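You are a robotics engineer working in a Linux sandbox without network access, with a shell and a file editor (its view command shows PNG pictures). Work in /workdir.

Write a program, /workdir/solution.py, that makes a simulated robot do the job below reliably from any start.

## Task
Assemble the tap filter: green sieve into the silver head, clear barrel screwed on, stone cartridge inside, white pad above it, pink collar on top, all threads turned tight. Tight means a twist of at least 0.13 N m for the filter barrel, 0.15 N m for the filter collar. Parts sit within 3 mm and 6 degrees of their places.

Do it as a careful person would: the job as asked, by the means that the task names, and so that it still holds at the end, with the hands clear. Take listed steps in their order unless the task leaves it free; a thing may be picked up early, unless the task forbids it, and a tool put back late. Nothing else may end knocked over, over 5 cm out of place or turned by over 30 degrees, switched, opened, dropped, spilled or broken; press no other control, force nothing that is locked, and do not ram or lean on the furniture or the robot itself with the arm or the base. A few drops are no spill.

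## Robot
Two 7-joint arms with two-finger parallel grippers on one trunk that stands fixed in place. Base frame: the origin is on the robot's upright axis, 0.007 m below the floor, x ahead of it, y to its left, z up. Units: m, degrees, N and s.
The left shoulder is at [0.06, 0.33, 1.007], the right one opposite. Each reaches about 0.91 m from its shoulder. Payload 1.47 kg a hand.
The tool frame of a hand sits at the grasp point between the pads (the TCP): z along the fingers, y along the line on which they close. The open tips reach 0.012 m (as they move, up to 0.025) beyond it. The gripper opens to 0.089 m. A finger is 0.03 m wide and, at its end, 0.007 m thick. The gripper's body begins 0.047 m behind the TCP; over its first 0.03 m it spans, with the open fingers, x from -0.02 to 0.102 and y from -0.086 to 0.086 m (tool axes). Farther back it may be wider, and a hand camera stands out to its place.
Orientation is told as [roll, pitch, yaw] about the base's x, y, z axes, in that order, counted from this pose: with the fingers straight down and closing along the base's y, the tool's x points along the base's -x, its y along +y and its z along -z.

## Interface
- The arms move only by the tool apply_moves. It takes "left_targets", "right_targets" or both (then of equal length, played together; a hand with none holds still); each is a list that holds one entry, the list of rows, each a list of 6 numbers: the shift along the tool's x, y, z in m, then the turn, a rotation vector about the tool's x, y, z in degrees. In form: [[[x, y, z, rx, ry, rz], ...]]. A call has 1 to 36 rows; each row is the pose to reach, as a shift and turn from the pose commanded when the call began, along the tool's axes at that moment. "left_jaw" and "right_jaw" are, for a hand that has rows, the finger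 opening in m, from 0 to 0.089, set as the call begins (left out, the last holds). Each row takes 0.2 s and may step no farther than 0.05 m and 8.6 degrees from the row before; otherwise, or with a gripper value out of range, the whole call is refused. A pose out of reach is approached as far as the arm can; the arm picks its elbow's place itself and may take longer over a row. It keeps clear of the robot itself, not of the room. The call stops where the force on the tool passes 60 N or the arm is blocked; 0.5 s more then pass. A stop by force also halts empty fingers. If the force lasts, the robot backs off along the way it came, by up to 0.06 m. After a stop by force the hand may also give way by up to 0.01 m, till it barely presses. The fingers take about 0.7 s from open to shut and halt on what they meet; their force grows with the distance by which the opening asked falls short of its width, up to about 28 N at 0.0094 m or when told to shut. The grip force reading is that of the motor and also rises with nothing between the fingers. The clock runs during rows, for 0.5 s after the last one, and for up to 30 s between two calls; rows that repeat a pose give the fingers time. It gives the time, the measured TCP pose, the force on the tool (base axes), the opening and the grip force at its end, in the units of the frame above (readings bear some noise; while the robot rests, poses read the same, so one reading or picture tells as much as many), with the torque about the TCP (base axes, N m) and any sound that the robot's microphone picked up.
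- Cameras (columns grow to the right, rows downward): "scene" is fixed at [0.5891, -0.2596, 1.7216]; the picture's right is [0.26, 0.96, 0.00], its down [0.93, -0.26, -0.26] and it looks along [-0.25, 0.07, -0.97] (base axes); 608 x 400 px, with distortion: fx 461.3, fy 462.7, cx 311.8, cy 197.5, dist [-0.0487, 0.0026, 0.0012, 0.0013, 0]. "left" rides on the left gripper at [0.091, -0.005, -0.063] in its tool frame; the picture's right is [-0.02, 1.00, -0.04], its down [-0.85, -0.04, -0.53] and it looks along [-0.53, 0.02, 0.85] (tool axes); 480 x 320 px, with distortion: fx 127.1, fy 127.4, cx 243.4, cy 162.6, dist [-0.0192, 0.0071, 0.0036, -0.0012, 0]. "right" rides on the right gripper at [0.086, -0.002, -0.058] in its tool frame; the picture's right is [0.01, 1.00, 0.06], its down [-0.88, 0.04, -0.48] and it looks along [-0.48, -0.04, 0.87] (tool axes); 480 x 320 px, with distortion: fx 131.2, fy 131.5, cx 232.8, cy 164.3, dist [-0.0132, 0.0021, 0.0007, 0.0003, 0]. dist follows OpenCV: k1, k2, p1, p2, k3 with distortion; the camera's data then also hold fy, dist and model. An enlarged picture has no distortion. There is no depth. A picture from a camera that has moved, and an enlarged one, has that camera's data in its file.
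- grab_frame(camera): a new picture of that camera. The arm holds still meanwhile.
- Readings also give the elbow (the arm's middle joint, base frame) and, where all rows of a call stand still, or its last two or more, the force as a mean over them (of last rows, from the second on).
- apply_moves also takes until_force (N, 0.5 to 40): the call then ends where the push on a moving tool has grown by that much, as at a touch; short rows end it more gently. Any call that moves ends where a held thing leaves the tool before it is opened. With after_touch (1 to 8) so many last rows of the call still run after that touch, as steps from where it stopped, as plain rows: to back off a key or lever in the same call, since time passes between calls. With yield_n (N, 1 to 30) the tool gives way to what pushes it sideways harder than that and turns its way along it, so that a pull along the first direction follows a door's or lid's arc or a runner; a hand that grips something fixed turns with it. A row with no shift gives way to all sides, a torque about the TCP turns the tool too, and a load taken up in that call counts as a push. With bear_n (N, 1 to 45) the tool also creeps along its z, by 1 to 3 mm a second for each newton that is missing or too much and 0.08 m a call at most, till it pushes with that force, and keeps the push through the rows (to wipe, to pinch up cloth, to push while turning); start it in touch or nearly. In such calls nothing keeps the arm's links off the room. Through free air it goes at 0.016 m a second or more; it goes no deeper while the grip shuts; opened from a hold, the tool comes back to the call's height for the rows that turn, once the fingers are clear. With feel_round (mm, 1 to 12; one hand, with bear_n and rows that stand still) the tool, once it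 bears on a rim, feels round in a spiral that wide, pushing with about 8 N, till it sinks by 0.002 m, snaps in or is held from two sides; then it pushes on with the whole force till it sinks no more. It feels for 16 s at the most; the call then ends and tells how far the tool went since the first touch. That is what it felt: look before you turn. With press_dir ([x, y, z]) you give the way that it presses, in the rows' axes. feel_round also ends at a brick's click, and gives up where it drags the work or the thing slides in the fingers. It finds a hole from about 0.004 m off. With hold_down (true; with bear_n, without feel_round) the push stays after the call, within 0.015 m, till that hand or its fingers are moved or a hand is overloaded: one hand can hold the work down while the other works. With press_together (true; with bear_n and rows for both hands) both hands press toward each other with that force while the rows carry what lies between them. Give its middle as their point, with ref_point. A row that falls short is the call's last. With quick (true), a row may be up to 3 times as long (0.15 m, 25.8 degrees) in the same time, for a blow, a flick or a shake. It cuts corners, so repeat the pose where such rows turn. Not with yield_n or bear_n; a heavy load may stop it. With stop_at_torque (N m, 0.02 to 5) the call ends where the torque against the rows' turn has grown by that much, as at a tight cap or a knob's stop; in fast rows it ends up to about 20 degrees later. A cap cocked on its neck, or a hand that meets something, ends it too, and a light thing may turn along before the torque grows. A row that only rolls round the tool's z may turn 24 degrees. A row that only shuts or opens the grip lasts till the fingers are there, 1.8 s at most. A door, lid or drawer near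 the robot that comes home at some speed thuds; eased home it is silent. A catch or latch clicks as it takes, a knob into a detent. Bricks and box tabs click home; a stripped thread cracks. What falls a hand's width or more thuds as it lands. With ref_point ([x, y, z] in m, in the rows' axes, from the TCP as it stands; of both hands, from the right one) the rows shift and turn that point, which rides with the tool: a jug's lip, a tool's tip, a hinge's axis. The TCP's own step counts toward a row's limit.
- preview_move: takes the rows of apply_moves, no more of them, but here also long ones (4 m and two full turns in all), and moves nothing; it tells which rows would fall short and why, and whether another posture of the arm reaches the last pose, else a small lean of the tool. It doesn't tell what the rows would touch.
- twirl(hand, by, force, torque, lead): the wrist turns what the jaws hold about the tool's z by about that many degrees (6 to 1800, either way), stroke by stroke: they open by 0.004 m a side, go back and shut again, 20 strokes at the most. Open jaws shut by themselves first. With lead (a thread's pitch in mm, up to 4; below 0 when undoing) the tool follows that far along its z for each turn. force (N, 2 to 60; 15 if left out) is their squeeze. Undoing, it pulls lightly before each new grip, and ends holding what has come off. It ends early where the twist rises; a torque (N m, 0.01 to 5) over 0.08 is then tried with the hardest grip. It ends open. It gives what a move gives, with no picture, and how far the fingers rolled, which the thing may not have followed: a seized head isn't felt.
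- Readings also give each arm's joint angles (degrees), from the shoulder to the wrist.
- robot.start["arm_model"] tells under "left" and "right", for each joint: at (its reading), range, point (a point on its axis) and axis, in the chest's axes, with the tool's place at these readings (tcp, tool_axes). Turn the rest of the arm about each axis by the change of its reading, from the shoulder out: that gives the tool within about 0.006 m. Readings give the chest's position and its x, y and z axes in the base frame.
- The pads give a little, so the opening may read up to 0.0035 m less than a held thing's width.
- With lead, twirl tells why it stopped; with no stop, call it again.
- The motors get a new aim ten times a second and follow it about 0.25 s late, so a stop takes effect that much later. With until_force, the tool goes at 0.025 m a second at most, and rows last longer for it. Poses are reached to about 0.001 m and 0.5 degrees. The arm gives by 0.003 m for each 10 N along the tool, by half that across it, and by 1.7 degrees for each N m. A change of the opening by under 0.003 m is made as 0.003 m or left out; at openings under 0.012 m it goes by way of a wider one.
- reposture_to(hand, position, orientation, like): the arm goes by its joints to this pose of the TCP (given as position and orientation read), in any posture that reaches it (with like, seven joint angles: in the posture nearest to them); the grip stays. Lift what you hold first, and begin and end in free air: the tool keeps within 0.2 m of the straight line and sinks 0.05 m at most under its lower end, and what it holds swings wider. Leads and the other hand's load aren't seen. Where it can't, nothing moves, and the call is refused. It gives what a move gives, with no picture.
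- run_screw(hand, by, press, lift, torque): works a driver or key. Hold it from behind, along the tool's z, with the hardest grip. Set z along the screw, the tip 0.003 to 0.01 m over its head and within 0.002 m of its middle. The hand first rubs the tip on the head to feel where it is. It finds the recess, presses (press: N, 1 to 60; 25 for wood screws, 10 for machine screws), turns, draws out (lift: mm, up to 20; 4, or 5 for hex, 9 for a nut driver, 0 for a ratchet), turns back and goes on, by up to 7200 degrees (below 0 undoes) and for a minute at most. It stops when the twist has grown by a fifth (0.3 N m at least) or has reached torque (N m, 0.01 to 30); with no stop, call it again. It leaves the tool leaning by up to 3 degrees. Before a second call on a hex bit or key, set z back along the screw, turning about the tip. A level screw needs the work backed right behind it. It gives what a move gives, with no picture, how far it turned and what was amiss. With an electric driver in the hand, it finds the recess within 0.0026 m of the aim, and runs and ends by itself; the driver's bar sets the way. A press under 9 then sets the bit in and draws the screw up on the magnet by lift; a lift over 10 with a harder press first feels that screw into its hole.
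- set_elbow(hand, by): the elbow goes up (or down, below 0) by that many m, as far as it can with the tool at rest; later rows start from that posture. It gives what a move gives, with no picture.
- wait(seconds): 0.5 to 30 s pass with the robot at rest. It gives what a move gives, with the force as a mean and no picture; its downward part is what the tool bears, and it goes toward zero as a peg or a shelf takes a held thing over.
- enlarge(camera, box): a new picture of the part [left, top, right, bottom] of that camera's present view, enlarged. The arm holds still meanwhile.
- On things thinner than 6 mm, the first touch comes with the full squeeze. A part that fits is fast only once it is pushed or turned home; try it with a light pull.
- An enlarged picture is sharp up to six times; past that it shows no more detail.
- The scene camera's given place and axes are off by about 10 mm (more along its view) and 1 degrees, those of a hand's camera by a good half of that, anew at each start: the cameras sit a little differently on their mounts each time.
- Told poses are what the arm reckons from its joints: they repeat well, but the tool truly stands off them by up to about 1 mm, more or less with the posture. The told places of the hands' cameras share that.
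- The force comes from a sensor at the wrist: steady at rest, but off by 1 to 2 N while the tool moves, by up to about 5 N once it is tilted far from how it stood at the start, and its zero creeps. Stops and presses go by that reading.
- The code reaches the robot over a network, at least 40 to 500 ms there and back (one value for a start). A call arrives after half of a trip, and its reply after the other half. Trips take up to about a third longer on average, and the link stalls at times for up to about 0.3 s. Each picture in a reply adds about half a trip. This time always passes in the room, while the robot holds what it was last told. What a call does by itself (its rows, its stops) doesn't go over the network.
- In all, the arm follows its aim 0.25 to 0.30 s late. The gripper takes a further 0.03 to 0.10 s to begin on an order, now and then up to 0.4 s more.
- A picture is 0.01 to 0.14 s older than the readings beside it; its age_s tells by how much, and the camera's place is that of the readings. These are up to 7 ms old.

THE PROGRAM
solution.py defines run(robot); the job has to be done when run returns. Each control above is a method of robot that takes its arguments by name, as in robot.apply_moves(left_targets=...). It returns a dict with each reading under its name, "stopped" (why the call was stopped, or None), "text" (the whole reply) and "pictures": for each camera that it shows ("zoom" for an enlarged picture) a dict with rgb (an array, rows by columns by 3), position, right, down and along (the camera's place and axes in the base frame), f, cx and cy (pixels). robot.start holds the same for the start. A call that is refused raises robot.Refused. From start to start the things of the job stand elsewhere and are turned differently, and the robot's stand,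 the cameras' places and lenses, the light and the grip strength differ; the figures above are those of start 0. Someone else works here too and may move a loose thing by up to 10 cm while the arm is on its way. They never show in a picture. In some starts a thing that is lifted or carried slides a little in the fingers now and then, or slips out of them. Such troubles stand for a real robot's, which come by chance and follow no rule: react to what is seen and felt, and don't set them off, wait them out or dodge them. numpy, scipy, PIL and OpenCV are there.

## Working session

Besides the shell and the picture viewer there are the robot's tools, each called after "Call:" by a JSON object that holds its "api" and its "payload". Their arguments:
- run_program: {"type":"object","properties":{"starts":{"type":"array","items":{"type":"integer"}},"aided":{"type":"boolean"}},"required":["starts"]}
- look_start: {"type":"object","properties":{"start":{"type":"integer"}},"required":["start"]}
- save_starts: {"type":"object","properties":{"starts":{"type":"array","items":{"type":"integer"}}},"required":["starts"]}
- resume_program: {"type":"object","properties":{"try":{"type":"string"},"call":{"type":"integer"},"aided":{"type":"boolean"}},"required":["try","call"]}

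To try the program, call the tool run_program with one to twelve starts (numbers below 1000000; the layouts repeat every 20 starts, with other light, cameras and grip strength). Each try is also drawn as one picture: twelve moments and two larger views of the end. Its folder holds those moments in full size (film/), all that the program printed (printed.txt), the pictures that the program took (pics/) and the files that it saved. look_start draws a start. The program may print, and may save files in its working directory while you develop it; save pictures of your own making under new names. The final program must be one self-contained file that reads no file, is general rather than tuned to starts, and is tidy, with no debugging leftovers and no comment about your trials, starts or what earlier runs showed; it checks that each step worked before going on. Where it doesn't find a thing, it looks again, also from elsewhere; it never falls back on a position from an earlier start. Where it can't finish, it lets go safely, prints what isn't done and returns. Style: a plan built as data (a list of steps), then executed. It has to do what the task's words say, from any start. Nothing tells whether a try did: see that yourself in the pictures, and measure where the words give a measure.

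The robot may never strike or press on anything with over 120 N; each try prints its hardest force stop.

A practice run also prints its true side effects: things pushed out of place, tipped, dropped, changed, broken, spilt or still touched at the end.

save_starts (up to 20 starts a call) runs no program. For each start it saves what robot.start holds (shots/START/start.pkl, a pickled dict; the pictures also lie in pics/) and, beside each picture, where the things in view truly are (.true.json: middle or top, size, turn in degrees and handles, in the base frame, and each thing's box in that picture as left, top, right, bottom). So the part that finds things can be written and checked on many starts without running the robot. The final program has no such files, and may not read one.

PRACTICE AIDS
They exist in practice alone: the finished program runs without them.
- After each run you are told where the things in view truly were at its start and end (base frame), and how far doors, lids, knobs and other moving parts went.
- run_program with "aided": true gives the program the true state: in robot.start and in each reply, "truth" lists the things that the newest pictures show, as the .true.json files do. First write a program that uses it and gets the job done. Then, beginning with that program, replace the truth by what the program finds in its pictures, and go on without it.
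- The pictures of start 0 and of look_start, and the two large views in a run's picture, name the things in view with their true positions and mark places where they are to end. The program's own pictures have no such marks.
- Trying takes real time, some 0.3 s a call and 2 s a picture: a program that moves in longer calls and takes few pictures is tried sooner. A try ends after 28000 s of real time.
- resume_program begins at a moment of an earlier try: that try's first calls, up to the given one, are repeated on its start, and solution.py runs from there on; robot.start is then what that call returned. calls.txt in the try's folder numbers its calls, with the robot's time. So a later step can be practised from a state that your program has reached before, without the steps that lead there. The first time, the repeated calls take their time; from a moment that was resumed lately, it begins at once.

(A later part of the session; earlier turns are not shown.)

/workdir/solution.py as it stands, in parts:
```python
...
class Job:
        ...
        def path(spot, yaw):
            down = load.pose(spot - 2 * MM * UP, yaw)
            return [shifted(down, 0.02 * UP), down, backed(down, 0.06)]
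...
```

```bash
cd /workdir && sed -n 1240,1600p solution.py
```

```text
        """The longest run of falling yaws through which the right hand can turn over this spot."""
        yaws = self.right.easy_yaw(spot) + np.arange(128, -129, -8)
        poses = [make_pose(spot + 0.065 * UP, yaw) for yaw in yaws]
        free = self.room.hand_clearance(self.right, poses, 0.07, [HEAD.name]) > TRAVEL_MARGIN
        groups = itertools.groupby(zip(yaws, free), key=lambda pair: pair[1])
        return max(([yaw for yaw, _ in group] for is_free, group in groups if is_free), key=len, default=[])

    def holder_path(self, hold):
        """The path on which the left fingers come round the head, well below the barrel."""
        corner = [-0.015, 0, finger_reach(self.size(HEAD.width))]
        pose = hold.leaning(placing(corner, hold.foot + 0.004 * UP + 0.011 * level(hold.yaw), hold.yaw, HOLDER_TILT))
        return [backed(pose, 0.09), pose]

    def holds(self, spot):
        """The ways in which both hands can hold the filter over this spot, the lowest first."""
        for (height, lean), yaw in itertools.product(HOLD_HEIGHTS_AND_LEANS, HOLDER_YAWS):
            hold = Hold(spot + height * UP, yaw, lean)
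            turning = [hold.leaning(make_pose(hold.foot + 0.08 * UP, end)) for end in hold.stroke]
            if (self.room.allows(self.left, self.holder_path(hold), 0.075, [HEAD.name])
                    and self.room.allows(self.right, turning, 0.06, [HEAD.name])):
                yield hold

    def can_work_at(self, spot, spare=0.02):
        """Whether both hands can do all their work on the filter at this spot, with so much room and reach to spare."""
        room, yaws = self.room, self.stroke(spot)
        if room.local(spot)[0] < 0.04 or room.clearance(np.r_[spot, 0.04], [HEAD.name]) < spare or len(yaws) < 22:
            return False
        further = spot - spare * level(self.right.easy_yaw(spot))
        sweep = [make_pose(further + height * UP, yaws[end])
                 for height, end in ((0.17, 0), (0.04, 0), (0.04, -1), (0.17, -1))]
        views = ([make_pose(spot + (OVERHEAD_VIEW + spare) * level(yaw) + height * UP, yaw) for height in (0.06, 0.12)]
                 for yaw in yaws[:-LEAST_STROKE])
        return (room.allows(self.right, sweep, 0.05, [HEAD.name]) and any(self.holds(spot)) and any(self.holds(further))
                and any(room.allows(self.right, view, 0.075, [HEAD.name]) for view in views))

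    def make_room(self):
        """Moves the head, with what is on it, to where both hands have room, unless it has that already."""
        foot = self.room.foot(HEAD.name)
        if self.can_work_at(foot, spare=0.01):
            return
        spots = self.room.free_spots((2 * self.room.world([0.13, 0.34, 0]) + foot) / 3, 0.06, [HEAD.name])
        spots = list(itertools.islice(filter(self.can_work_at, spots), 4))
        if not spots:
            raise Setback("there is no free spot to work on")
        self.set_down(self.lift(self.stack), spots)
        self.rest(self.left)

    def bring_over(self, part, yaws):
        """Fetches the part and holds it just over the filter's opening. Returns the middle of that opening."""
        self.take(part)
        arm, load = self.right, self.right.load
        foot, rim = self.room.foot(HEAD.name), self.size(self.stack.height) * UP
        over = foot + rim + 0.014 * UP
        paths = ([load.pose(place, yaw) for place in (over + OVERHEAD_VIEW * level(yaw), over, foot + rim)]
                 for yaw in yaws(foot))
        self.reach(arm, paths, self.gap_for(part), [HEAD.name])
        foot = self.sight(arm, self.stack, foot).fit[:3]
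        self.mark(self.stack, foot)
        if part is not PAD:
            self.check_load()
        arm.line_up(foot + rim + 0.005 * UP)
        return foot + rim

    def drop_in(self, part):
        """Lowers a loose insert into the opening, lets it go and feels that it is home."""
        arm = self.right
        if part not in self.built:
            self.lower_into(self.bring_over(part, arm.yaws))
            arm.let_go()
            self.built.append(part)
            arm.move(shifted(arm.aim, 0.05 * UP))
        self.check_insert(part)

    def lower_into(self, opening):
        """Lowers the load until the fingertips are at the rim. Where it catches, it steps away from that side."""
        arm, above = self.right, self.right.aim
        depth = opening[2] + finger_reach(arm.gap) + MM
        for _ in range(4):
            free = arm.reading("torque")
            if not arm.feel(shifted(above, (depth - above[2]) * UP), slow=0.03) or arm.position[2] < depth + 2.5 * MM:
                return
            side = level(bearing(np.cross(UP, arm.reading("torque") - free)))
            above = shifted(above, -0.7 * MM * side)
            arm.move(above)
        raise Setback(f"the {arm.load.shape.name} catches on the rim")

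    def check_insert(self, part):
        foot, top = self.look_at_filter().fit[:3], self.size(part.seat + part.height)
        height = self.feel_height([foot], top - 0.006, top + 0.008, [HEAD.name])
        if height is None:
            self.built.remove(part)
            raise Setback(f"the {part.name} is not in the filter")
        proud = height - foot[2] - top
        if abs(proud) > 2.5 * MM:
            raise Setback(f"the {part.name} sits {proud / MM:+.0f} mm off its height")

    def look_at_filter(self):
        arm, foot = self.right, self.room.foot(HEAD.name)
        above = foot + (self.size(self.stack.height) + 0.06) * UP
        yaws = sorted(arm.yaws(foot), key=lambda yaw: abs(yaw - arm.aim[5] - self.yaw_bias))
        self.reach(arm, ([make_pose(above + 0.02 * level(yaw), yaw)] for yaw in yaws), 0.06)
        sighting = self.sight(arm, self.stack, foot)
        self.mark(self.stack, sighting.fit[:3])
        return sighting

    def screw_on(self, part):
        """Sets a threaded part on the filter and runs it down until the head turns along."""
        if part in self.built:
            return
        arm, yaws = self.right, self.stroke(self.room.foot(HEAD.name))
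        opening = self.bring_over(part, lambda _: yaws[:-LEAST_STROKE])
        load = arm.load
        if not arm.feel(shifted(arm.aim, -0.013 * UP), slow=0.013):
            raise Setback(f"the {part.name} met no thread")
        foot = np.r_[opening[:2], arm.position[2] - load.foot[2]]
        sunk = self.turn_down(load, foot, [arm.aim[5]] + [yaw for yaw in yaws if yaw < arm.aim[5] - 1])
        foot[2] -= sunk
        if max(sunk, opening[2] - foot[2]) < MM:
            raise Setback(f"the {part.name} rides on the rim")
        self.built.append(part)
        self.mark(self.stack, foot)
        seat, advance = self.room.corner[2] + self.size(part.seat), PITCH * (yaws[0] - yaws[-1]) / 360
        for _ in range(9):
            arm.let_go()
            arm.move(load.pose(foot, yaws[0]))
            arm.squeeze(self.size(part.width))
            sunk = self.turn_down(load, foot, yaws)
            foot[2] -= sunk
            if foot[2] < seat - MM or (foot[2] < seat + 2 * MM and sunk < 0.6 * advance):
                break
        arm.let_go(SPARE_GAP)
        arm.move(shifted(arm.aim, 0.055 * UP))

    def turn_down(self, load, foot, yaws):
        """One stroke that bears lightly on the thread and follows it. Returns how far the part sank."""
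        arm = self.right
        poses = [load.pose(foot - (BEARING + PITCH * (yaws[0] - yaw) / 360) * UP, yaw) for yaw in yaws]
        arm.play(poses[:1] * 2)
        height = arm.position[2]
        arm.play(poses[1:], stop_at_torque=FIRM_TWIST)
        sunk = height - arm.position[2]
        arm.move(load.pose(foot - sunk * UP, arm.aim[5]))
        return sunk

    def tighten(self, torque):
        """Lifts the filter by its topmost part, holds the head with the left hand and twists."""
        right, left, spot = self.right, self.left, self.room.foot(HEAD.name)
        if not self.pick(right, self.stack, [0]):
            raise Setback("the filter cannot be gripped from above")
        load = right.load
        for hold in self.holds(spot):
            if (self.try_reach(right, [[hold.leaning(load.pose(hold.foot, end)) for end in hold.stroke]], right.gap)
                    and self.try_reach(left, [self.holder_path(hold)], 0.075, [HEAD.name])):
                break
        else:
            raise Setback("there is no room to hold the filter with both hands")
        self.check_load()
        hold = replace(hold, foot=right.load_foot)
        away, grip = self.holder_path(hold)
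        if left.feel(grip):
            raise Setback("the left fingers met something on their way to the head")
        self.twist(hold, torque)
        left.move(away)
        self.rest(left)
        self.set_down(right, [spot])

    def twist(self, hold, torque):
        """Turns against the left hand's hold, stroke by stroke, until the thread bears well over the torque."""
        right, left, load = self.right, self.left, self.right.load
        (first, last), strokes_over_torque = hold.stroke, 0

        def pose(yaw):
            return hold.leaning(load.pose(hold.foot, yaw))

        def resistance():
            return -right.reading("torque") @ right.axes[:, 2]

        def turn_until_firm(zero):
            """Goes degree by degree; only a thread that has proved slack is run on until it begins to bind."""
            for degrees in range(round(first - last)):
                if resistance() - zero > FIRM_TWIST or right.aim[5] <= last:
                    return
                if degrees == 3 and resistance() - zero < SLACK_TWIST:
                    right.play([pose(yaw) for yaw in np.arange(right.aim[5], last, -2.5)], stop_at_torque=0.06)
                right.play([pose(right.aim[5] - 1)])

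        for _ in range(24):
            unheld = resistance()
            left.squeeze(self.size(HEAD.width))
            turn_until_firm(unheld)
            borne = resistance()
            left.set_jaw(0.075)
            borne -= resistance()
            strokes_over_torque += borne > 1.25 * torque
            if borne > 1.6 * torque or strokes_over_torque == 2:
                print(f"The {self.built[-1].name} is turned to {borne:.2f} N m.")
                return
            right.move(pose(first))
        raise Setback("the thread does not get tight")

    def inspect(self):
        """Checks that the filter stands upright and is as tall as it should be."""
        sighting = self.look_at_filter()
        proud = sighting.foot(self.scale)[2] - self.room.corner[2]
        if abs(proud) > 3 * MM:
            raise Setback(f"the {self.built[-1].name} sits {proud / MM:+.0f} mm off its height")
        if self.built[-1] is BARREL and not sighting.picture.looks_like(SIEVE_IN_BARREL, sighting.fit):
            raise Setback("the sieve is no longer to be seen in the head")

    def withdraw(self):
        self.rest(self.left)
        self.rest(self.right)

    # ---- after a setback

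    def free_hands(self):
        """Lets go of everything safely and draws back."""
        for arm in (self.left, self.right):
            if not arm.load:
                arm.let_go(SPARE_GAP if arm.gap > 0.01 else 0)
            if arm.position[2] < self.room.corner[2] + 0.21:
                arm.play(self.room.way_back(arm, 0.02 if arm.load else 0.07))
                arm.take_aim_from_readings()
            if arm.load:
                self.room.posts.pop(arm.load.shape.name, None)
                self.set_down(arm, itertools.chain(self.handy_spots(arm.load.shape, arm.position),
                                                   self.room.free_spots(arm.position, 0.035)))
            self.rest(self.left)

    def look_for_lying(self, shape, place):
        """Looks down on this place. If the thing lies there on its side, marks it and returns its foot and its top."""
        arm, room, place = self.right, self.room, np.r_[place[:2], self.room.corner[2]]
        views = ([make_pose(place + 0.14 * UP + beyond * level(yaw), yaw)]
                 for beyond in (OVERHEAD_VIEW, 0, -OVERHEAD_VIEW) for yaw in arm.yaws(place))
        if shape.height < 0.6 * shape.width or not self.try_reach(arm, views, OPEN):
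            return None
        picture = arm.close_up(box_around(place, 0.1, 0.05))
        sighting = picture.find_lying(shape, place[2], self.scale, lambda places: length(places - place) < 0.13)
        if sighting is None:
            return None
        foot = sighting.fit[:3]
        top = foot + self.size(shape.height) * turn(np.r_[sighting.fit[4:], 0]) @ UP
        diagonal = self.size(np.hypot(shape.width, shape.height))
        room.mark(shape.name, (foot + top) / 2, diagonal / 2, self.size(shape.width))
        return foot, top

    def pick_lying(self, shape, ways_up):
        """Grips a lying thing so that tilting the hand brings it about upright, in one of these ways (foot, top)."""
        arm, width, height = self.right, self.size(shape.width), self.size(shape.grip + 4)
        tips = (finger_reach(width) - 4 * MM) * UP
        for (foot, top), (lying_tilt, tilt) in itertools.product(ways_up, RIGHTING_TILTS):
            axis = level(bearing(top - foot))
            yaw = nearest_angle(bearing(axis * (lying_tilt - tilt)), arm.easy_yaw(foot))
            grasp = placing(tips, foot + height * axis, yaw, lying_tilt)
            path = [backed(grasp, 0.07), grasp, shifted(grasp, 0.03 * UP)]
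            if self.try_reach(arm, [path], self.gap_for(shape), [shape.name]):
                if arm.feel(grasp) and length(arm.position - grasp[:3]) > 3 * MM:
                    raise Setback(f"the fingers met something beside the {shape.name}")
                arm.squeeze(width)
                up = UP @ axes_of(make_pose(foot, yaw, tilt))
                arm.load = Load(shape, self.scale, tilt, foot=tips - height * up, axis=up, seen_foot=None)
                del self.room.posts[shape.name]
                return arm.move(path[-1], step=0.01)
        raise Setback(f"the {shape.name} lies where the right hand cannot get at it")

    def stand_up(self, shape, place):
        """Stands a thing that fell at this place on its foot again, if it lies on its side."""
        if not self.look_for_lying(shape, place):
            return
        loose = shape.name != HEAD.name
        if loose:
            self.make_room()
        ends = self.look_for_lying(shape, self.room.foot(shape.name))
        if ends:
            # A loose part looks alike at both ends; its foot is likely the end that is nearer to where it came down.
            likely = sorted(ends, key=lambda end: length(end - place))
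            self.pick_lying(shape, [likely, likely[::-1]] if loose else [ends])
            self.set_down(self.right, self.handy_spots(shape, place))

    def recover(self):
        """Gets ready for another try, which grips things from another side."""
        self.yaw_bias = {0: 50, 50: -50, -50: 0}[self.yaw_bias]
        if self.room:
            self.free_hands()
            self.room.leeway = 0.0
            for arm in (self.left, self.right):
                if arm.dropped:
                    self.stand_up(*arm.dropped)
                    arm.dropped = None
            self.survey()
            if not self.room.doubt:
                self.make_room()

    def give_up(self):
        if self.room:
            self.free_hands()
            self.withdraw()


# ---------------------------------------------------------------- the plan


@dataclass(frozen=True)
class Step:
    what: str
    action: callable
    arguments: tuple = ()


PLAN = [
    Step("find the counter", Job.find_room),
    Step("find the parts", Job.survey),
    Step("feel the counter's height", Job.feel_counter),
    Step("calibrate the right camera", Job.calibrate, ("right",)),
    Step("measure where things stand", Job.redraw_room),
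    Step("stand the head where there is room", Job.make_room),
    Step("put the sieve into the head", Job.drop_in, (SIEVE,)),
    Step("screw the barrel on", Job.screw_on, (BARREL,)),
    Step("turn the barrel tight", Job.tighten, (0.13,)),
    Step("check the barrel's seat", Job.inspect),
    Step("put the cartridge into the barrel", Job.drop_in, (CARTRIDGE,)),
    Step("lay the pad on the cartridge", Job.drop_in, (PAD,)),
    Step("screw the collar on", Job.screw_on, (COLLAR,)),
    Step("turn the collar tight", Job.tighten, (0.15,)),
    Step("check the collar's seat", Job.inspect),
    Step("take the hands away", Job.withdraw),
]
GIVE_UP = Step("let go safely", Job.give_up)
TRIES_PER_STEP = 7


def attempt(job, step, recover_first=False):
    """Tries the step once. Returns whether it worked."""
    try:
        if recover_first:
            job.recover()
        step.action(job, *step.arguments)
    except Setback as setback:
        print(f"Setback while trying to {step.what}: {setback}")
        return False
    return True


def carry_out(job, step):
    return any(attempt(job, step, recover_first=tries > 0) for tries in range(TRIES_PER_STEP))


def run(robot):
    job = Job(robot)
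    for index, step in enumerate(PLAN):
        if not carry_out(job, step):
            attempt(job, GIVE_UP)
            print("Not done:", "; ".join(undone.what for undone in PLAN[index:]))
            return
    print("The tap filter is assembled.")
```

Call:
{"api": "run_program", "payload": {"starts": [180,181,182,183,184,185,186,187]}}

```text
start 180: the program ran to its end; ended at 776 s after 468 calls; force stops 0; side effects: none; picture: runs/058_start180/film.png
truly, at the start (base frame, m): filter head middle [0.377, -0.393, 0.77], turned -4.0 degrees; filter sieve middle [0.29, -0.438, 0.767], turned 91.0 degrees; stone cartridge middle [0.485, -0.142, 0.774], turned 43.0 degrees; filter pad middle [0.598, -0.332, 0.763], turned 31.0 degrees; filter barrel middle [0.403, -0.054, 0.784], turned -112.0 degrees; filter collar middle [0.34, -0.301, 0.77], turned -56.0 degrees; kitchen scale tare button middle [0.542, 0.041, 0.776], slid to -0.0 (shut 0.0, open 0.002); dial middle [0.615, -0.03, 0.805], turned to 0.0 degrees (shut 0.0, open 355.0); kitchen timer middle [0.615, -0.03, 0.774], turned -76.0 degrees; measuring jug middle [0.629, -0.194, 0.83], turned -115.0 degrees; kitchen scale middle [0.572, 0.138, 0.766], turned -50.0 degrees
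truly, at the end (base frame, m): filter head middle [0.409, -0.222, 0.77], turned -133.0 degrees; filter sieve middle [0.409, -0.223, 0.772], turned -34.0 degrees; stone cartridge middle [0.409, -0.224, 0.799], turned -166.0 degrees; filter pad middle [0.408, -0.224, 0.821], turned -168.0 degrees; filter barrel middle [0.409, -0.222, 0.801], turned -170.0 degrees; filter collar middle [0.409, -0.222, 0.832], turned 172.0 degrees; measuring jug middle [0.629, -0.194, 0.83], turned -115.0 degrees
truly, parts that move: kitchen scale tare button slides from 0 (shut) to 2 (open) mm: -0 at the start, -0 to -0 on the way, -0 at the end; dial turns from 0 (shut) to 355 (open) degrees: 0 at the start, 0 to 0 on the way, 0 at the end; rice cooker heat dial turns from 210 (shut) to 0 (open) degrees: 210 at the start, 210 to 210 on the way, 210 at the end
Setback while trying to stand the head where there is room: the head slipped out of the fingers
The barrel is turned to 0.53 N m.
The collar is turned to 0.49 N m.
The tap filter is assembled.

start 181: the program ran to its end; ended at 817 s after 427 calls; force stops 0; side effects: none; picture: runs/058_start181/film.png
truly, at the start (base frame, m): filter head middle [0.651, -0.027, 0.77], turned 16.0 degrees; filter sieve middle [0.699, 0.114, 0.768], turned 161.0 degrees; stone cartridge middle [0.578, 0.128, 0.774], turned -36.0 degrees; filter pad middle [0.909, 0.144, 0.763], turned -138.0 degrees; filter barrel middle [0.672, -0.137, 0.785], turned 105.0 degrees; filter collar middle [0.471, 0.174, 0.771], turned -17.0 degrees; dial middle [0.639, 0.298, 0.806], turned to 0.0 degrees (shut 0.0, open 355.0); kitchen scale tare button middle [0.441, 0.435, 0.777], slid to -0.0 (shut 0.0, open 0.002); kitchen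 timer middle [0.639, 0.298, 0.775], turned -60.0 degrees; kitchen scale middle [0.526, 0.492, 0.767], turned -89.0 degrees; measuring jug middle [0.8, 0.254, 0.83], turned -32.0 degrees
truly, at the end (base frame, m): filter head middle [0.652, -0.029, 0.77], turned 54.0 degrees; filter sieve middle [0.652, -0.029, 0.772], turned -160.0 degrees; stone cartridge middle [0.653, -0.03, 0.799], turned -63.0 degrees; filter pad middle [0.653, -0.03, 0.822], turned -152.0 degrees; filter barrel middle [0.652, -0.029, 0.802], turned 43.0 degrees; filter collar middle [0.652, -0.029, 0.832], turned -84.0 degrees; kitchen scale tare button middle [0.441, 0.435, 0.777], slid to -0.0 (shut 0.0, open 0.002); kitchen scale middle [0.526, 0.492, 0.767], turned -89.0 degrees
truly, parts that move: dial turns from 0 (shut) to 355 (open) degrees: 0 at the start, 0 to 0 on the way, 0 at the end; kitchen scale tare button slides from 0 (shut) to 2 (open) mm: -0 at the start, -0 to -0 on the way, -0 at the end; food cupboard door turns from 0 (shut) to 88 (open) degrees: 0 at the start, 0 to 0 on the way, 0 at the end; rice cooker heat dial turns from 210 (shut) to 0 (open) degrees: 210 at the start, 210 to 210 on the way, 210 at the end; top drawer slides from 0 (shut) to 380 (open) mm: 0 at the start, 0 to 0 on the way, 0 at the end; middle drawer slides from 0 (shut) to 380 (open) mm: 0 at the start, 0 to 0 on the way, 0 at the end
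The barrel is turned to 0.41 N m.
The collar is turned to 0.37 N m.
The tap filter is assembled.

start 182: the program ran to its end; ended at 628 s after 352 calls; force stops 0; side effects: none; picture: runs/058_start182/film.png
truly, at the start (base frame, m): filter head middle [0.732, -0.25, 0.768], turned 110.0 degrees; filter sieve middle [0.703, -0.386, 0.766], turned -71.0 degrees; stone cartridge middle [0.683, -0.138, 0.772], turned 92.0 degrees; filter pad middle [0.606, -0.149, 0.762], turned -90.0 degrees; filter barrel middle [0.796, -0.095, 0.782], turned 78.0 degrees; filter collar middle [0.754, -0.181, 0.769], turned -51.0 degrees
truly, at the end (base frame, m): filter head middle [0.671, -0.228, 0.768], turned 141.0 degrees; filter sieve middle [0.671, -0.229, 0.77], turned -38.0 degrees; stone cartridge middle [0.671, -0.229, 0.795], turned 116.0 degrees; filter pad middle [0.67, -0.229, 0.815], turned -76.0 degrees; filter barrel middle [0.671, -0.228, 0.797], turned -106.0 degrees; filter collar middle [0.671, -0.228, 0.825], turned 115.0 degrees
truly, parts that move: food cupboard door turns from 0 (shut) to 88 (open) degrees: 0 at the start, 0 to 0 on the way, 0 at the end; dial turns from 0 (shut) to 355 (open) degrees: 0 at the start, 0 to 0 on the way, 0 at the end; kitchen scale tare button slides from 0 (shut) to 2 (open) mm: -0 at the start, -0 to -0 on the way, -0 at the end; top drawer slides from 0 (shut) to 380 (open) mm: 51.2 at the start, 51.2 to 51.2 on the way, 51.2 at the end; middle drawer slides from 0 (shut) to 380 (open) mm: 72.6 at the start, 72.6 to 72.6 on the way, 72.6 at the end; rice cooker heat dial turns from 210 (shut) to 0 (open) degrees: 210 at the start, 210 to 210 on the way, 210 at the end
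Setback while trying to put the sieve into the head: the sieve slipped out of the fingers
The barrel is turned to 0.48 N m.
The collar is turned to 0.39 N m.
The tap filter is assembled.

start 183: the program ran to its end; ended at 788 s after 416 calls; force stops 0; side effects: none; picture: runs/058_start183/film.png
truly, at the start (base frame, m): filter head middle [0.553, 0.112, 0.769], turned 63.0 degrees; filter sieve middle [0.601, -0.261, 0.767], turned 49.0 degrees; stone cartridge middle [0.448, -0.351, 0.773], turned -84.0 degrees; filter pad middle [0.509, -0.083, 0.762], turned 91.0 degrees; filter barrel middle [0.413, -0.229, 0.784], turned 120.0 degrees; filter collar middle [0.479, -0.018, 0.77], turned 162.0 degrees; measuring jug middle [0.696, -0.159, 0.829], turned -39.0 degrees; dial middle [0.655, -0.024, 0.805], turned to 0.0 degrees (shut 0.0, open 355.0); kitchen timer middle [0.655, -0.024, 0.774], turned -71.0 degrees
truly, at the end (base frame, m): filter head middle [0.554, 0.113, 0.769], turned 5.0 degrees; filter sieve middle [0.554, 0.113, 0.771], turned 7.0 degrees; stone cartridge middle [0.553, 0.112, 0.798], turned 55.0 degrees; filter pad middle [0.553, 0.112, 0.82], turned -148.0 degrees; filter barrel middle [0.554, 0.113, 0.8], turned -115.0 degrees; filter collar middle [0.554, 0.113, 0.83], turned 92.0 degrees; measuring jug middle [0.696, -0.159, 0.829], turned -39.0 degrees
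truly, parts that move: dial turns from 0 (shut) to 355 (open) degrees: 0 at the start, 0 to 0 on the way, 0 at the end; food cupboard door turns from 0 (shut) to 88 (open) degrees: 0 at the start, 0 to 0 on the way, 0 at the end; rice cooker heat dial turns from 210 (shut) to 0 (open) degrees: 210 at the start, 210 to 210 on the way, 210 at the end; kitchen scale tare button slides from 0 (shut) to 2 (open) mm: -0 at the start, -0 to -0 on the way, -0 at the end; top drawer slides from 0 (shut) to 380 (open) mm: 0 at the start, 0 to 0 on the way, 0 at the end; middle drawer slides from 0 (shut) to 380 (open) mm: 68.3 at the start, 68.3 to 68.3 on the way, 68.3 at the end
The barrel is turned to 0.33 N m.
The collar is turned to 0.43 N m.
The tap filter is assembled.

start 184: the program ran to its end; ended at 552 s after 319 calls; force stops 0; side effects: none; picture: runs/058_start184/film.png
truly, at the start (base frame, m): filter head middle [0.598, -0.181, 0.752], turned 126.0 degrees; filter sieve middle [0.451, -0.128, 0.75], turned 116.0 degrees; stone cartridge middle [0.547, -0.289, 0.756], turned -3.0 degrees; filter pad middle [0.473, -0.325, 0.745], turned -117.0 degrees; filter barrel middle [0.617, 0.001, 0.766], turned -74.0 degrees; filter collar middle [0.49, -0.491, 0.752], turned -160.0 degrees; measuring jug middle [0.837, -0.252, 0.813], turned -133.0 degrees; kitchen scale tare button middle [0.633, 0.2, 0.759], slid to -0.0 (shut 0.0, open 0.002); dial middle [0.743, -0.042, 0.788], turned to 0.0 degrees (shut 0.0, open 355.0)
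truly, at the end (base frame, m): filter head middle [0.599, -0.181, 0.752], turned -153.0 degrees; filter sieve middle [0.599, -0.182, 0.754], turned -161.0 degrees; stone cartridge middle [0.599, -0.182, 0.78], turned 22.0 degrees; filter pad middle [0.598, -0.182, 0.801], turned -85.0 degrees; filter barrel middle [0.599, -0.181, 0.782], turned -144.0 degrees; filter collar middle [0.599, -0.181, 0.811], turned 113.0 degrees
truly, parts that move: kitchen scale tare button slides from 0 (shut) to 2 (open) mm: -0 at the start, -0 to -0 on the way, -0 at the end; dial turns from 0 (shut) to 355 (open) degrees: 0 at the start, 0 to 0 on the way, 0 at the end; rice cooker heat dial turns from 210 (shut) to 0 (open) degrees: 210 at the start, 210 to 210 on the way, 210 at the end; food cupboard door turns from 0 (shut) to 88 (open) degrees: 0 at the start, 0 to 0 on the way, 0 at the end; top drawer slides from 0 (shut) to 380 (open) mm: 0 at the start, 0 to 0 on the way, 0 at the end; middle drawer slides from 0 (shut) to 380 (open) mm: 54.6 at the start, 54.6 to 54.6 on the way, 54.6 at the end
The barrel is turned to 0.56 N m.
The collar is turned to 0.37 N m.
The tap filter is assembled.

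start 185: the program ran to its end; ended at 683 s after 406 calls; force stops 0; side effects: none; picture: runs/058_start185/film.png
truly, at the start (base frame, m): filter head middle [0.646, -0.099, 0.766], turned 168.0 degrees; filter sieve middle [0.625, -0.034, 0.764], turned 95.0 degrees; stone cartridge middle [0.705, -0.282, 0.77], turned 20.0 degrees; filter pad middle [0.63, -0.272, 0.759], turned -33.0 degrees; filter barrel middle [0.789, -0.102, 0.781], turned -43.0 degrees; filter collar middle [0.609, -0.457, 0.767], turned 23.0 degrees
truly, at the end (base frame, m): filter head middle [0.662, -0.138, 0.766], turned -140.0 degrees; filter sieve middle [0.662, -0.139, 0.768], turned 150.0 degrees; stone cartridge middle [0.662, -0.139, 0.795], turned 175.0 degrees; filter pad middle [0.662, -0.139, 0.817], turned 124.0 degrees; filter barrel middle [0.662, -0.138, 0.797], turned -35.0 degrees; filter collar middle [0.662, -0.138, 0.828], turned 79.0 degrees
truly, parts that move: dial turns from 0 (shut) to 355 (open) degrees: 0 at the start, 0 to 0 on the way, 0 at the end; kitchen scale tare button slides from 0 (shut) to 2 (open) mm: -0 at the start, -0 to -0 on the way, -0 at the end; rice cooker heat dial turns from 210 (shut) to 0 (open) degrees: 210 at the start, 210 to 210 on the way, 210 at the end; food cupboard door turns from 0 (shut) to 88 (open) degrees: 0 at the start, 0 to 0 on the way, 0 at the end; top drawer slides from 0 (shut) to 380 (open) mm: 75.2 at the start, 75.2 to 75.2 on the way, 75.2 at the end; middle drawer slides from 0 (shut) to 380 (open) mm: 75.7 at the start, 75.7 to 75.7 on the way, 75.7 at the end
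Setback while trying to turn the barrel tight: the head has slid in the fingers
The barrel is turned to 0.55 N m.
The collar is turned to 0.35 N m.
The tap filter is assembled.

start 186: the program ran to its end; ended at 653 s after 346 calls; force stops 0; side effects: none; picture: runs/058_start186/film.png
truly, at the start (base frame, m): filter head middle [0.644, 0.165, 0.753], turned -54.0 degrees; filter sieve middle [0.46, 0.121, 0.751], turned -179.0 degrees; stone cartridge middle [0.536, 0.029, 0.757], turned -126.0 degrees; filter pad middle [0.526, -0.113, 0.746], turned 86.0 degrees; filter barrel middle [0.513, 0.128, 0.767], turned 155.0 degrees; filter collar middle [0.663, -0.05, 0.754], turned 60.0 degrees; kitchen scale tare button middle [0.59, 0.342, 0.76], slid to -0.0 (shut 0.0, open 0.002); kitchen scale middle [0.69, 0.366, 0.75], turned -109.0 degrees; measuring jug middle [0.8, -0.074, 0.813], turned -87.0 degrees; top drawer middle [0.55, 0.339, 0.611], slid to 0.0267 (shut 0.0, open 0.38)
truly, at the end (base frame, m): filter head middle [0.62, 0.031, 0.753], turned -110.0 degrees; filter sieve middle [0.62, 0.03, 0.755], turned 107.0 degrees; stone cartridge middle [0.619, 0.03, 0.781], turned 35.0 degrees; filter pad middle [0.619, 0.029, 0.803], turned -127.0 degrees; filter barrel middle [0.62, 0.031, 0.784], turned 36.0 degrees; filter collar middle [0.62, 0.031, 0.814], turned -118.0 degrees
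truly, parts that move: kitchen scale tare button slides from 0 (shut) to 2 (open) mm: -0 at the start, -0 to -0 on the way, -0 at the end; top drawer slides from 0 (shut) to 380 (open) mm: 26.7 at the start, 26.7 to 26.7 on the way, 26.7 at the end; dial turns from 0 (shut) to 355 (open) degrees: 0 at the start, 0 to 0 on the way, 0 at the end; food cupboard door turns from 0 (shut) to 88 (open) degrees: 0 at the start, 0 to 0 on the way, 0 at the end; rice cooker heat dial turns from 210 (shut) to 0 (open) degrees: 210 at the start, 210 to 210 on the way, 210 at the end
The barrel is turned to 0.33 N m.
The collar is turned to 0.30 N m.
The tap filter is assembled.

start 187: the program ran to its end; ended at 723 s after 487 calls; force stops 0; side effects: none; picture: runs/058_start187/film.png
truly, at the start (base frame, m): filter head middle [0.558, 0.04, 0.757], turned 33.0 degrees; filter sieve middle [0.478, 0.073, 0.755], turned -144.0 degrees; stone cartridge middle [0.534, -0.178, 0.761], turned 41.0 degrees; filter pad middle [0.526, -0.048, 0.751], turned 107.0 degrees; filter barrel middle [0.437, -0.183, 0.77], turned 112.0 degrees; filter collar middle [0.657, -0.294, 0.758], turned 36.0 degrees; kitchen scale tare button middle [0.582, 0.181, 0.765], slid to -0.0 (shut 0.0, open 0.002); kitchen scale middle [0.617, 0.276, 0.755], turned -53.0 degrees; dial middle [0.71, 0.041, 0.794], turned to 0.0 degrees (shut 0.0, open 355.0); kitchen timer middle [0.71, 0.041, 0.764], turned -51.0 degrees; measuring jug middle [0.743, -0.108, 0.819], turned -68.0 degrees; top drawer middle [0.498, 0.269, 0.616], slid to 0.0 (shut 0.0, open 0.38)
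truly, at the end (base frame, m): filter head middle [0.559, 0.042, 0.757], turned 155.0 degrees; filter sieve middle [0.559, 0.041, 0.759], turned -13.0 degrees; stone cartridge middle [0.559, 0.041, 0.783], turned 100.0 degrees; filter pad middle [0.559, 0.041, 0.803], turned 160.0 degrees; filter barrel middle [0.559, 0.042, 0.785], turned -43.0 degrees; filter collar middle [0.559, 0.042, 0.813], turned 172.0 degrees
truly, parts that move: kitchen scale tare button slides from 0 (shut) to 2 (open) mm: -0 at the start, -0 to -0 on the way, -0 at the end; dial turns from 0 (shut) to 355 (open) degrees: 0 at the start, 0 to 0 on the way, 0 at the end; top drawer slides from 0 (shut) to 380 (open) mm: 0 at the start, 0 to 0 on the way, 0 at the end; food cupboard door turns from 0 (shut) to 88 (open) degrees: 0 at the start, 0 to 0 on the way, 0 at the end; rice cooker heat dial turns from 210 (shut) to 0 (open) degrees: 210 at the start, 210 to 210 on the way, 210 at the end
Setback while trying to put the sieve into the head: the sieve is not to be seen where it should be
The barrel is turned to 0.46 N m.
The collar is turned to 0.37 N m.
The tap filter is assembled.
```

```bash
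cd /workdir && ls runs/058_start180/film runs/058_start180/pics | head -40; python3 - <<'E'
import glob, os
from PIL import Image, ImageDraw
runs = sorted(glob.glob('runs/057_start*') + glob.glob('runs/058_start*'))
W,H = 300,200
sheet = Image.new('RGB',(5*W,4*H))
for i,r in enumerate(runs):
    z = sorted(glob.glob(r+'/pics/*zoom*.png'))
    im = Image.open(z[-1]).convert('RGB').resize((W,H))
    ImageDraw.Draw(im).text((4,4), r[-3:], fill=(255,255,0))
    sheet.paste(im,((i%5)*W,(i//5)*H))
    print(r, os.path.basename(z[-1]), open(r+'/solution.py').read()==open('solution.py').read())
sheet.save('tmp/ends_final.png')
E
grep -H Setback runs/057_start*/printed.txt runs/058_start*/printed.txt; cat runs/057_start*/printed.txt runs/058_start*/printed.txt | grep -o '[a-z]* is turned to [0-9.]*' | sort | awk '{print $1,$5}' | tr '\n' ';'
```

```text
runs/058_start180/film:
00_0s.png
01_26s.png
02_66s.png
03_90s.png
04_137s.png
05_178s.png
06_248s.png
07_323s.png
08_446s.png
09_561s.png
10_731s.png
11_776s.png

runs/058_start180/pics:
000_left.json
000_left.png
000_right.json
000_right.png
000_scene.json
000_scene.png
008_right.json
008_right.png
012_zoom.json
012_zoom.png
013_zoom.json
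013_zoom.png
014_zoom.json
014_zoom.png
027_zoom.json
027_zoom.png
028_zoom.json
028_zoom.png
029_zoom.json
029_zoom.png
032_zoom.json
032_zoom.png
033_zoom.json
033_zoom.png
034_zoom.json
runs/057_start168 475_zoom.png True
runs/057_start169 472_zoom.png True
runs/057_start170 404_zoom.png True
runs/057_start171 474_zoom.png True
runs/057_start172 373_zoom.png True
runs/057_start173 449_zoom.png True
runs/057_start174 434_zoom.png True
runs/057_start175 491_zoom.png True
runs/057_start176 446_zoom.png True
runs/057_start177 653_zoom.png True
runs/057_start178 385_zoom.png True
runs/057_start179 485_zoom.png True
runs/058_start180 510_zoom.png True
runs/058_start181 476_zoom.png True
runs/058_start182 397_zoom.png True
runs/058_start183 451_zoom.png True
runs/058_start184 362_zoom.png True
runs/058_start185 453_zoom.png True
runs/058_start186 378_zoom.png True
runs/058_start187 521_zoom.png True
runs/057_start175/printed.txt:Setback while trying to put the sieve into the head: the sieve is not to be seen where it should be
runs/057_start177/printed.txt:Setback while trying to put the cartridge into the barrel: the cartridge is not to be seen where it should be
runs/057_start177/printed.txt:Setback while trying to put the cartridge into the barrel: the cartridge slipped out of the fingers
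runs/058_start180/printed.txt:Setback while trying to stand the head where there is room: the head slipped out of the fingers
runs/058_start182/printed.txt:Setback while trying to put the sieve into the head: the sieve slipped out of the fingers
runs/058_start185/printed.txt:Setback while trying to turn the barrel tight: the head has slid in the fingers
runs/058_start187/printed.txt:Setback while trying to put the sieve into the head: the sieve is not to be seen where it should be
barrel 0.33;barrel 0.33;barrel 0.33;barrel 0.34;barrel 0.35;barrel 0.36;barrel 0.36;barrel 0.37;barrel 0.39;barrel 0.39;barrel 0.41;barrel 0.42;barrel 0.46;barrel 0.46;barrel 0.47;barrel 0.48;barrel 0.53;barrel 0.55;barrel 0.56;barrel 0.56;collar 0.30;collar 0.34;collar 0.35;collar 0.35;collar 0.35;collar 0.36;collar 0.36;collar 0.37;collar 0.37;collar 0.37;collar 0.38;collar 0.39;collar 0.40;collar 0.43;collar 0.49;collar 0.50;collar 0.51;collar 0.54;collar 0.60;collar 0.62;
```

View /workdir/tmp/ends_final.png

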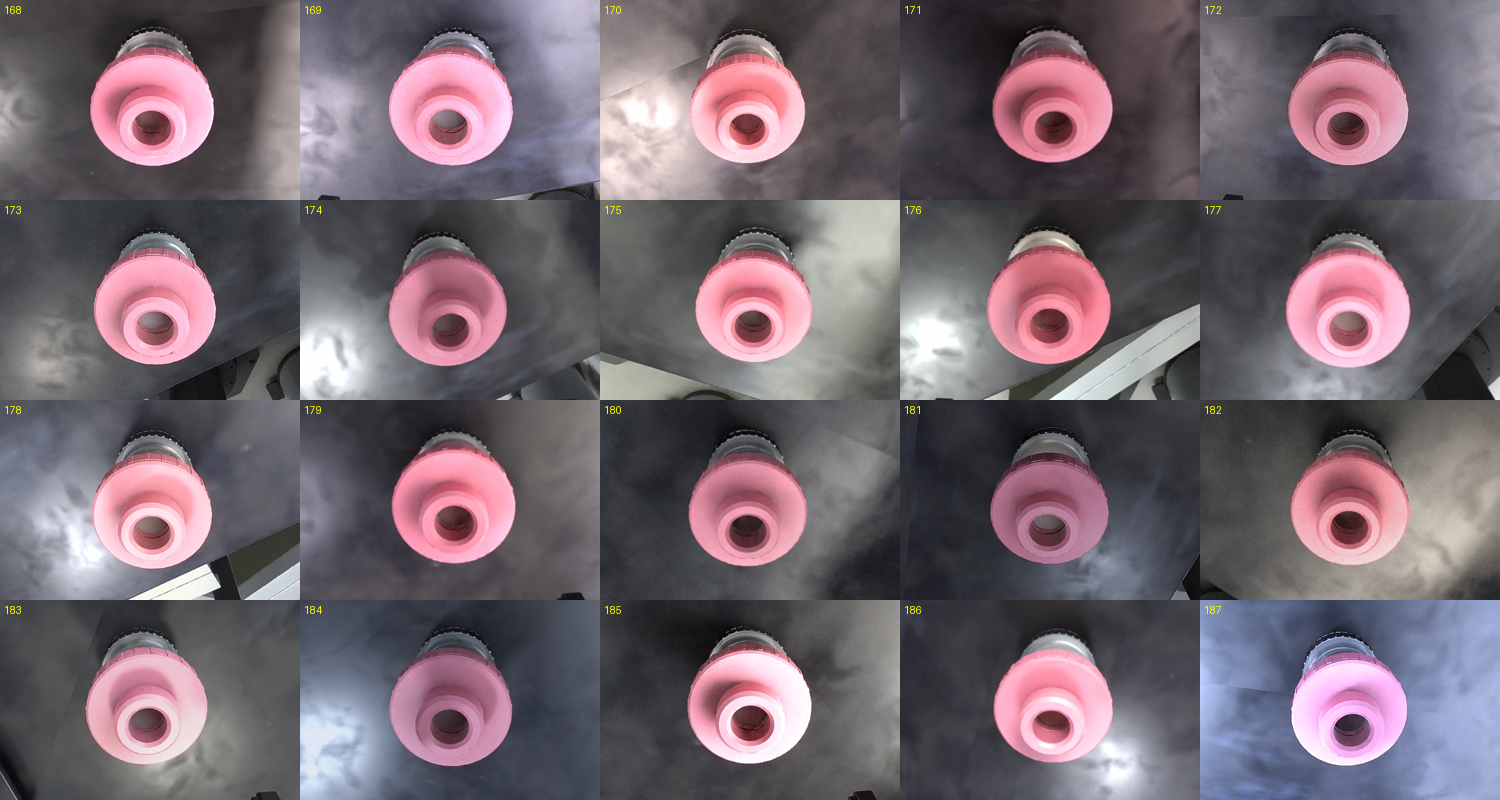

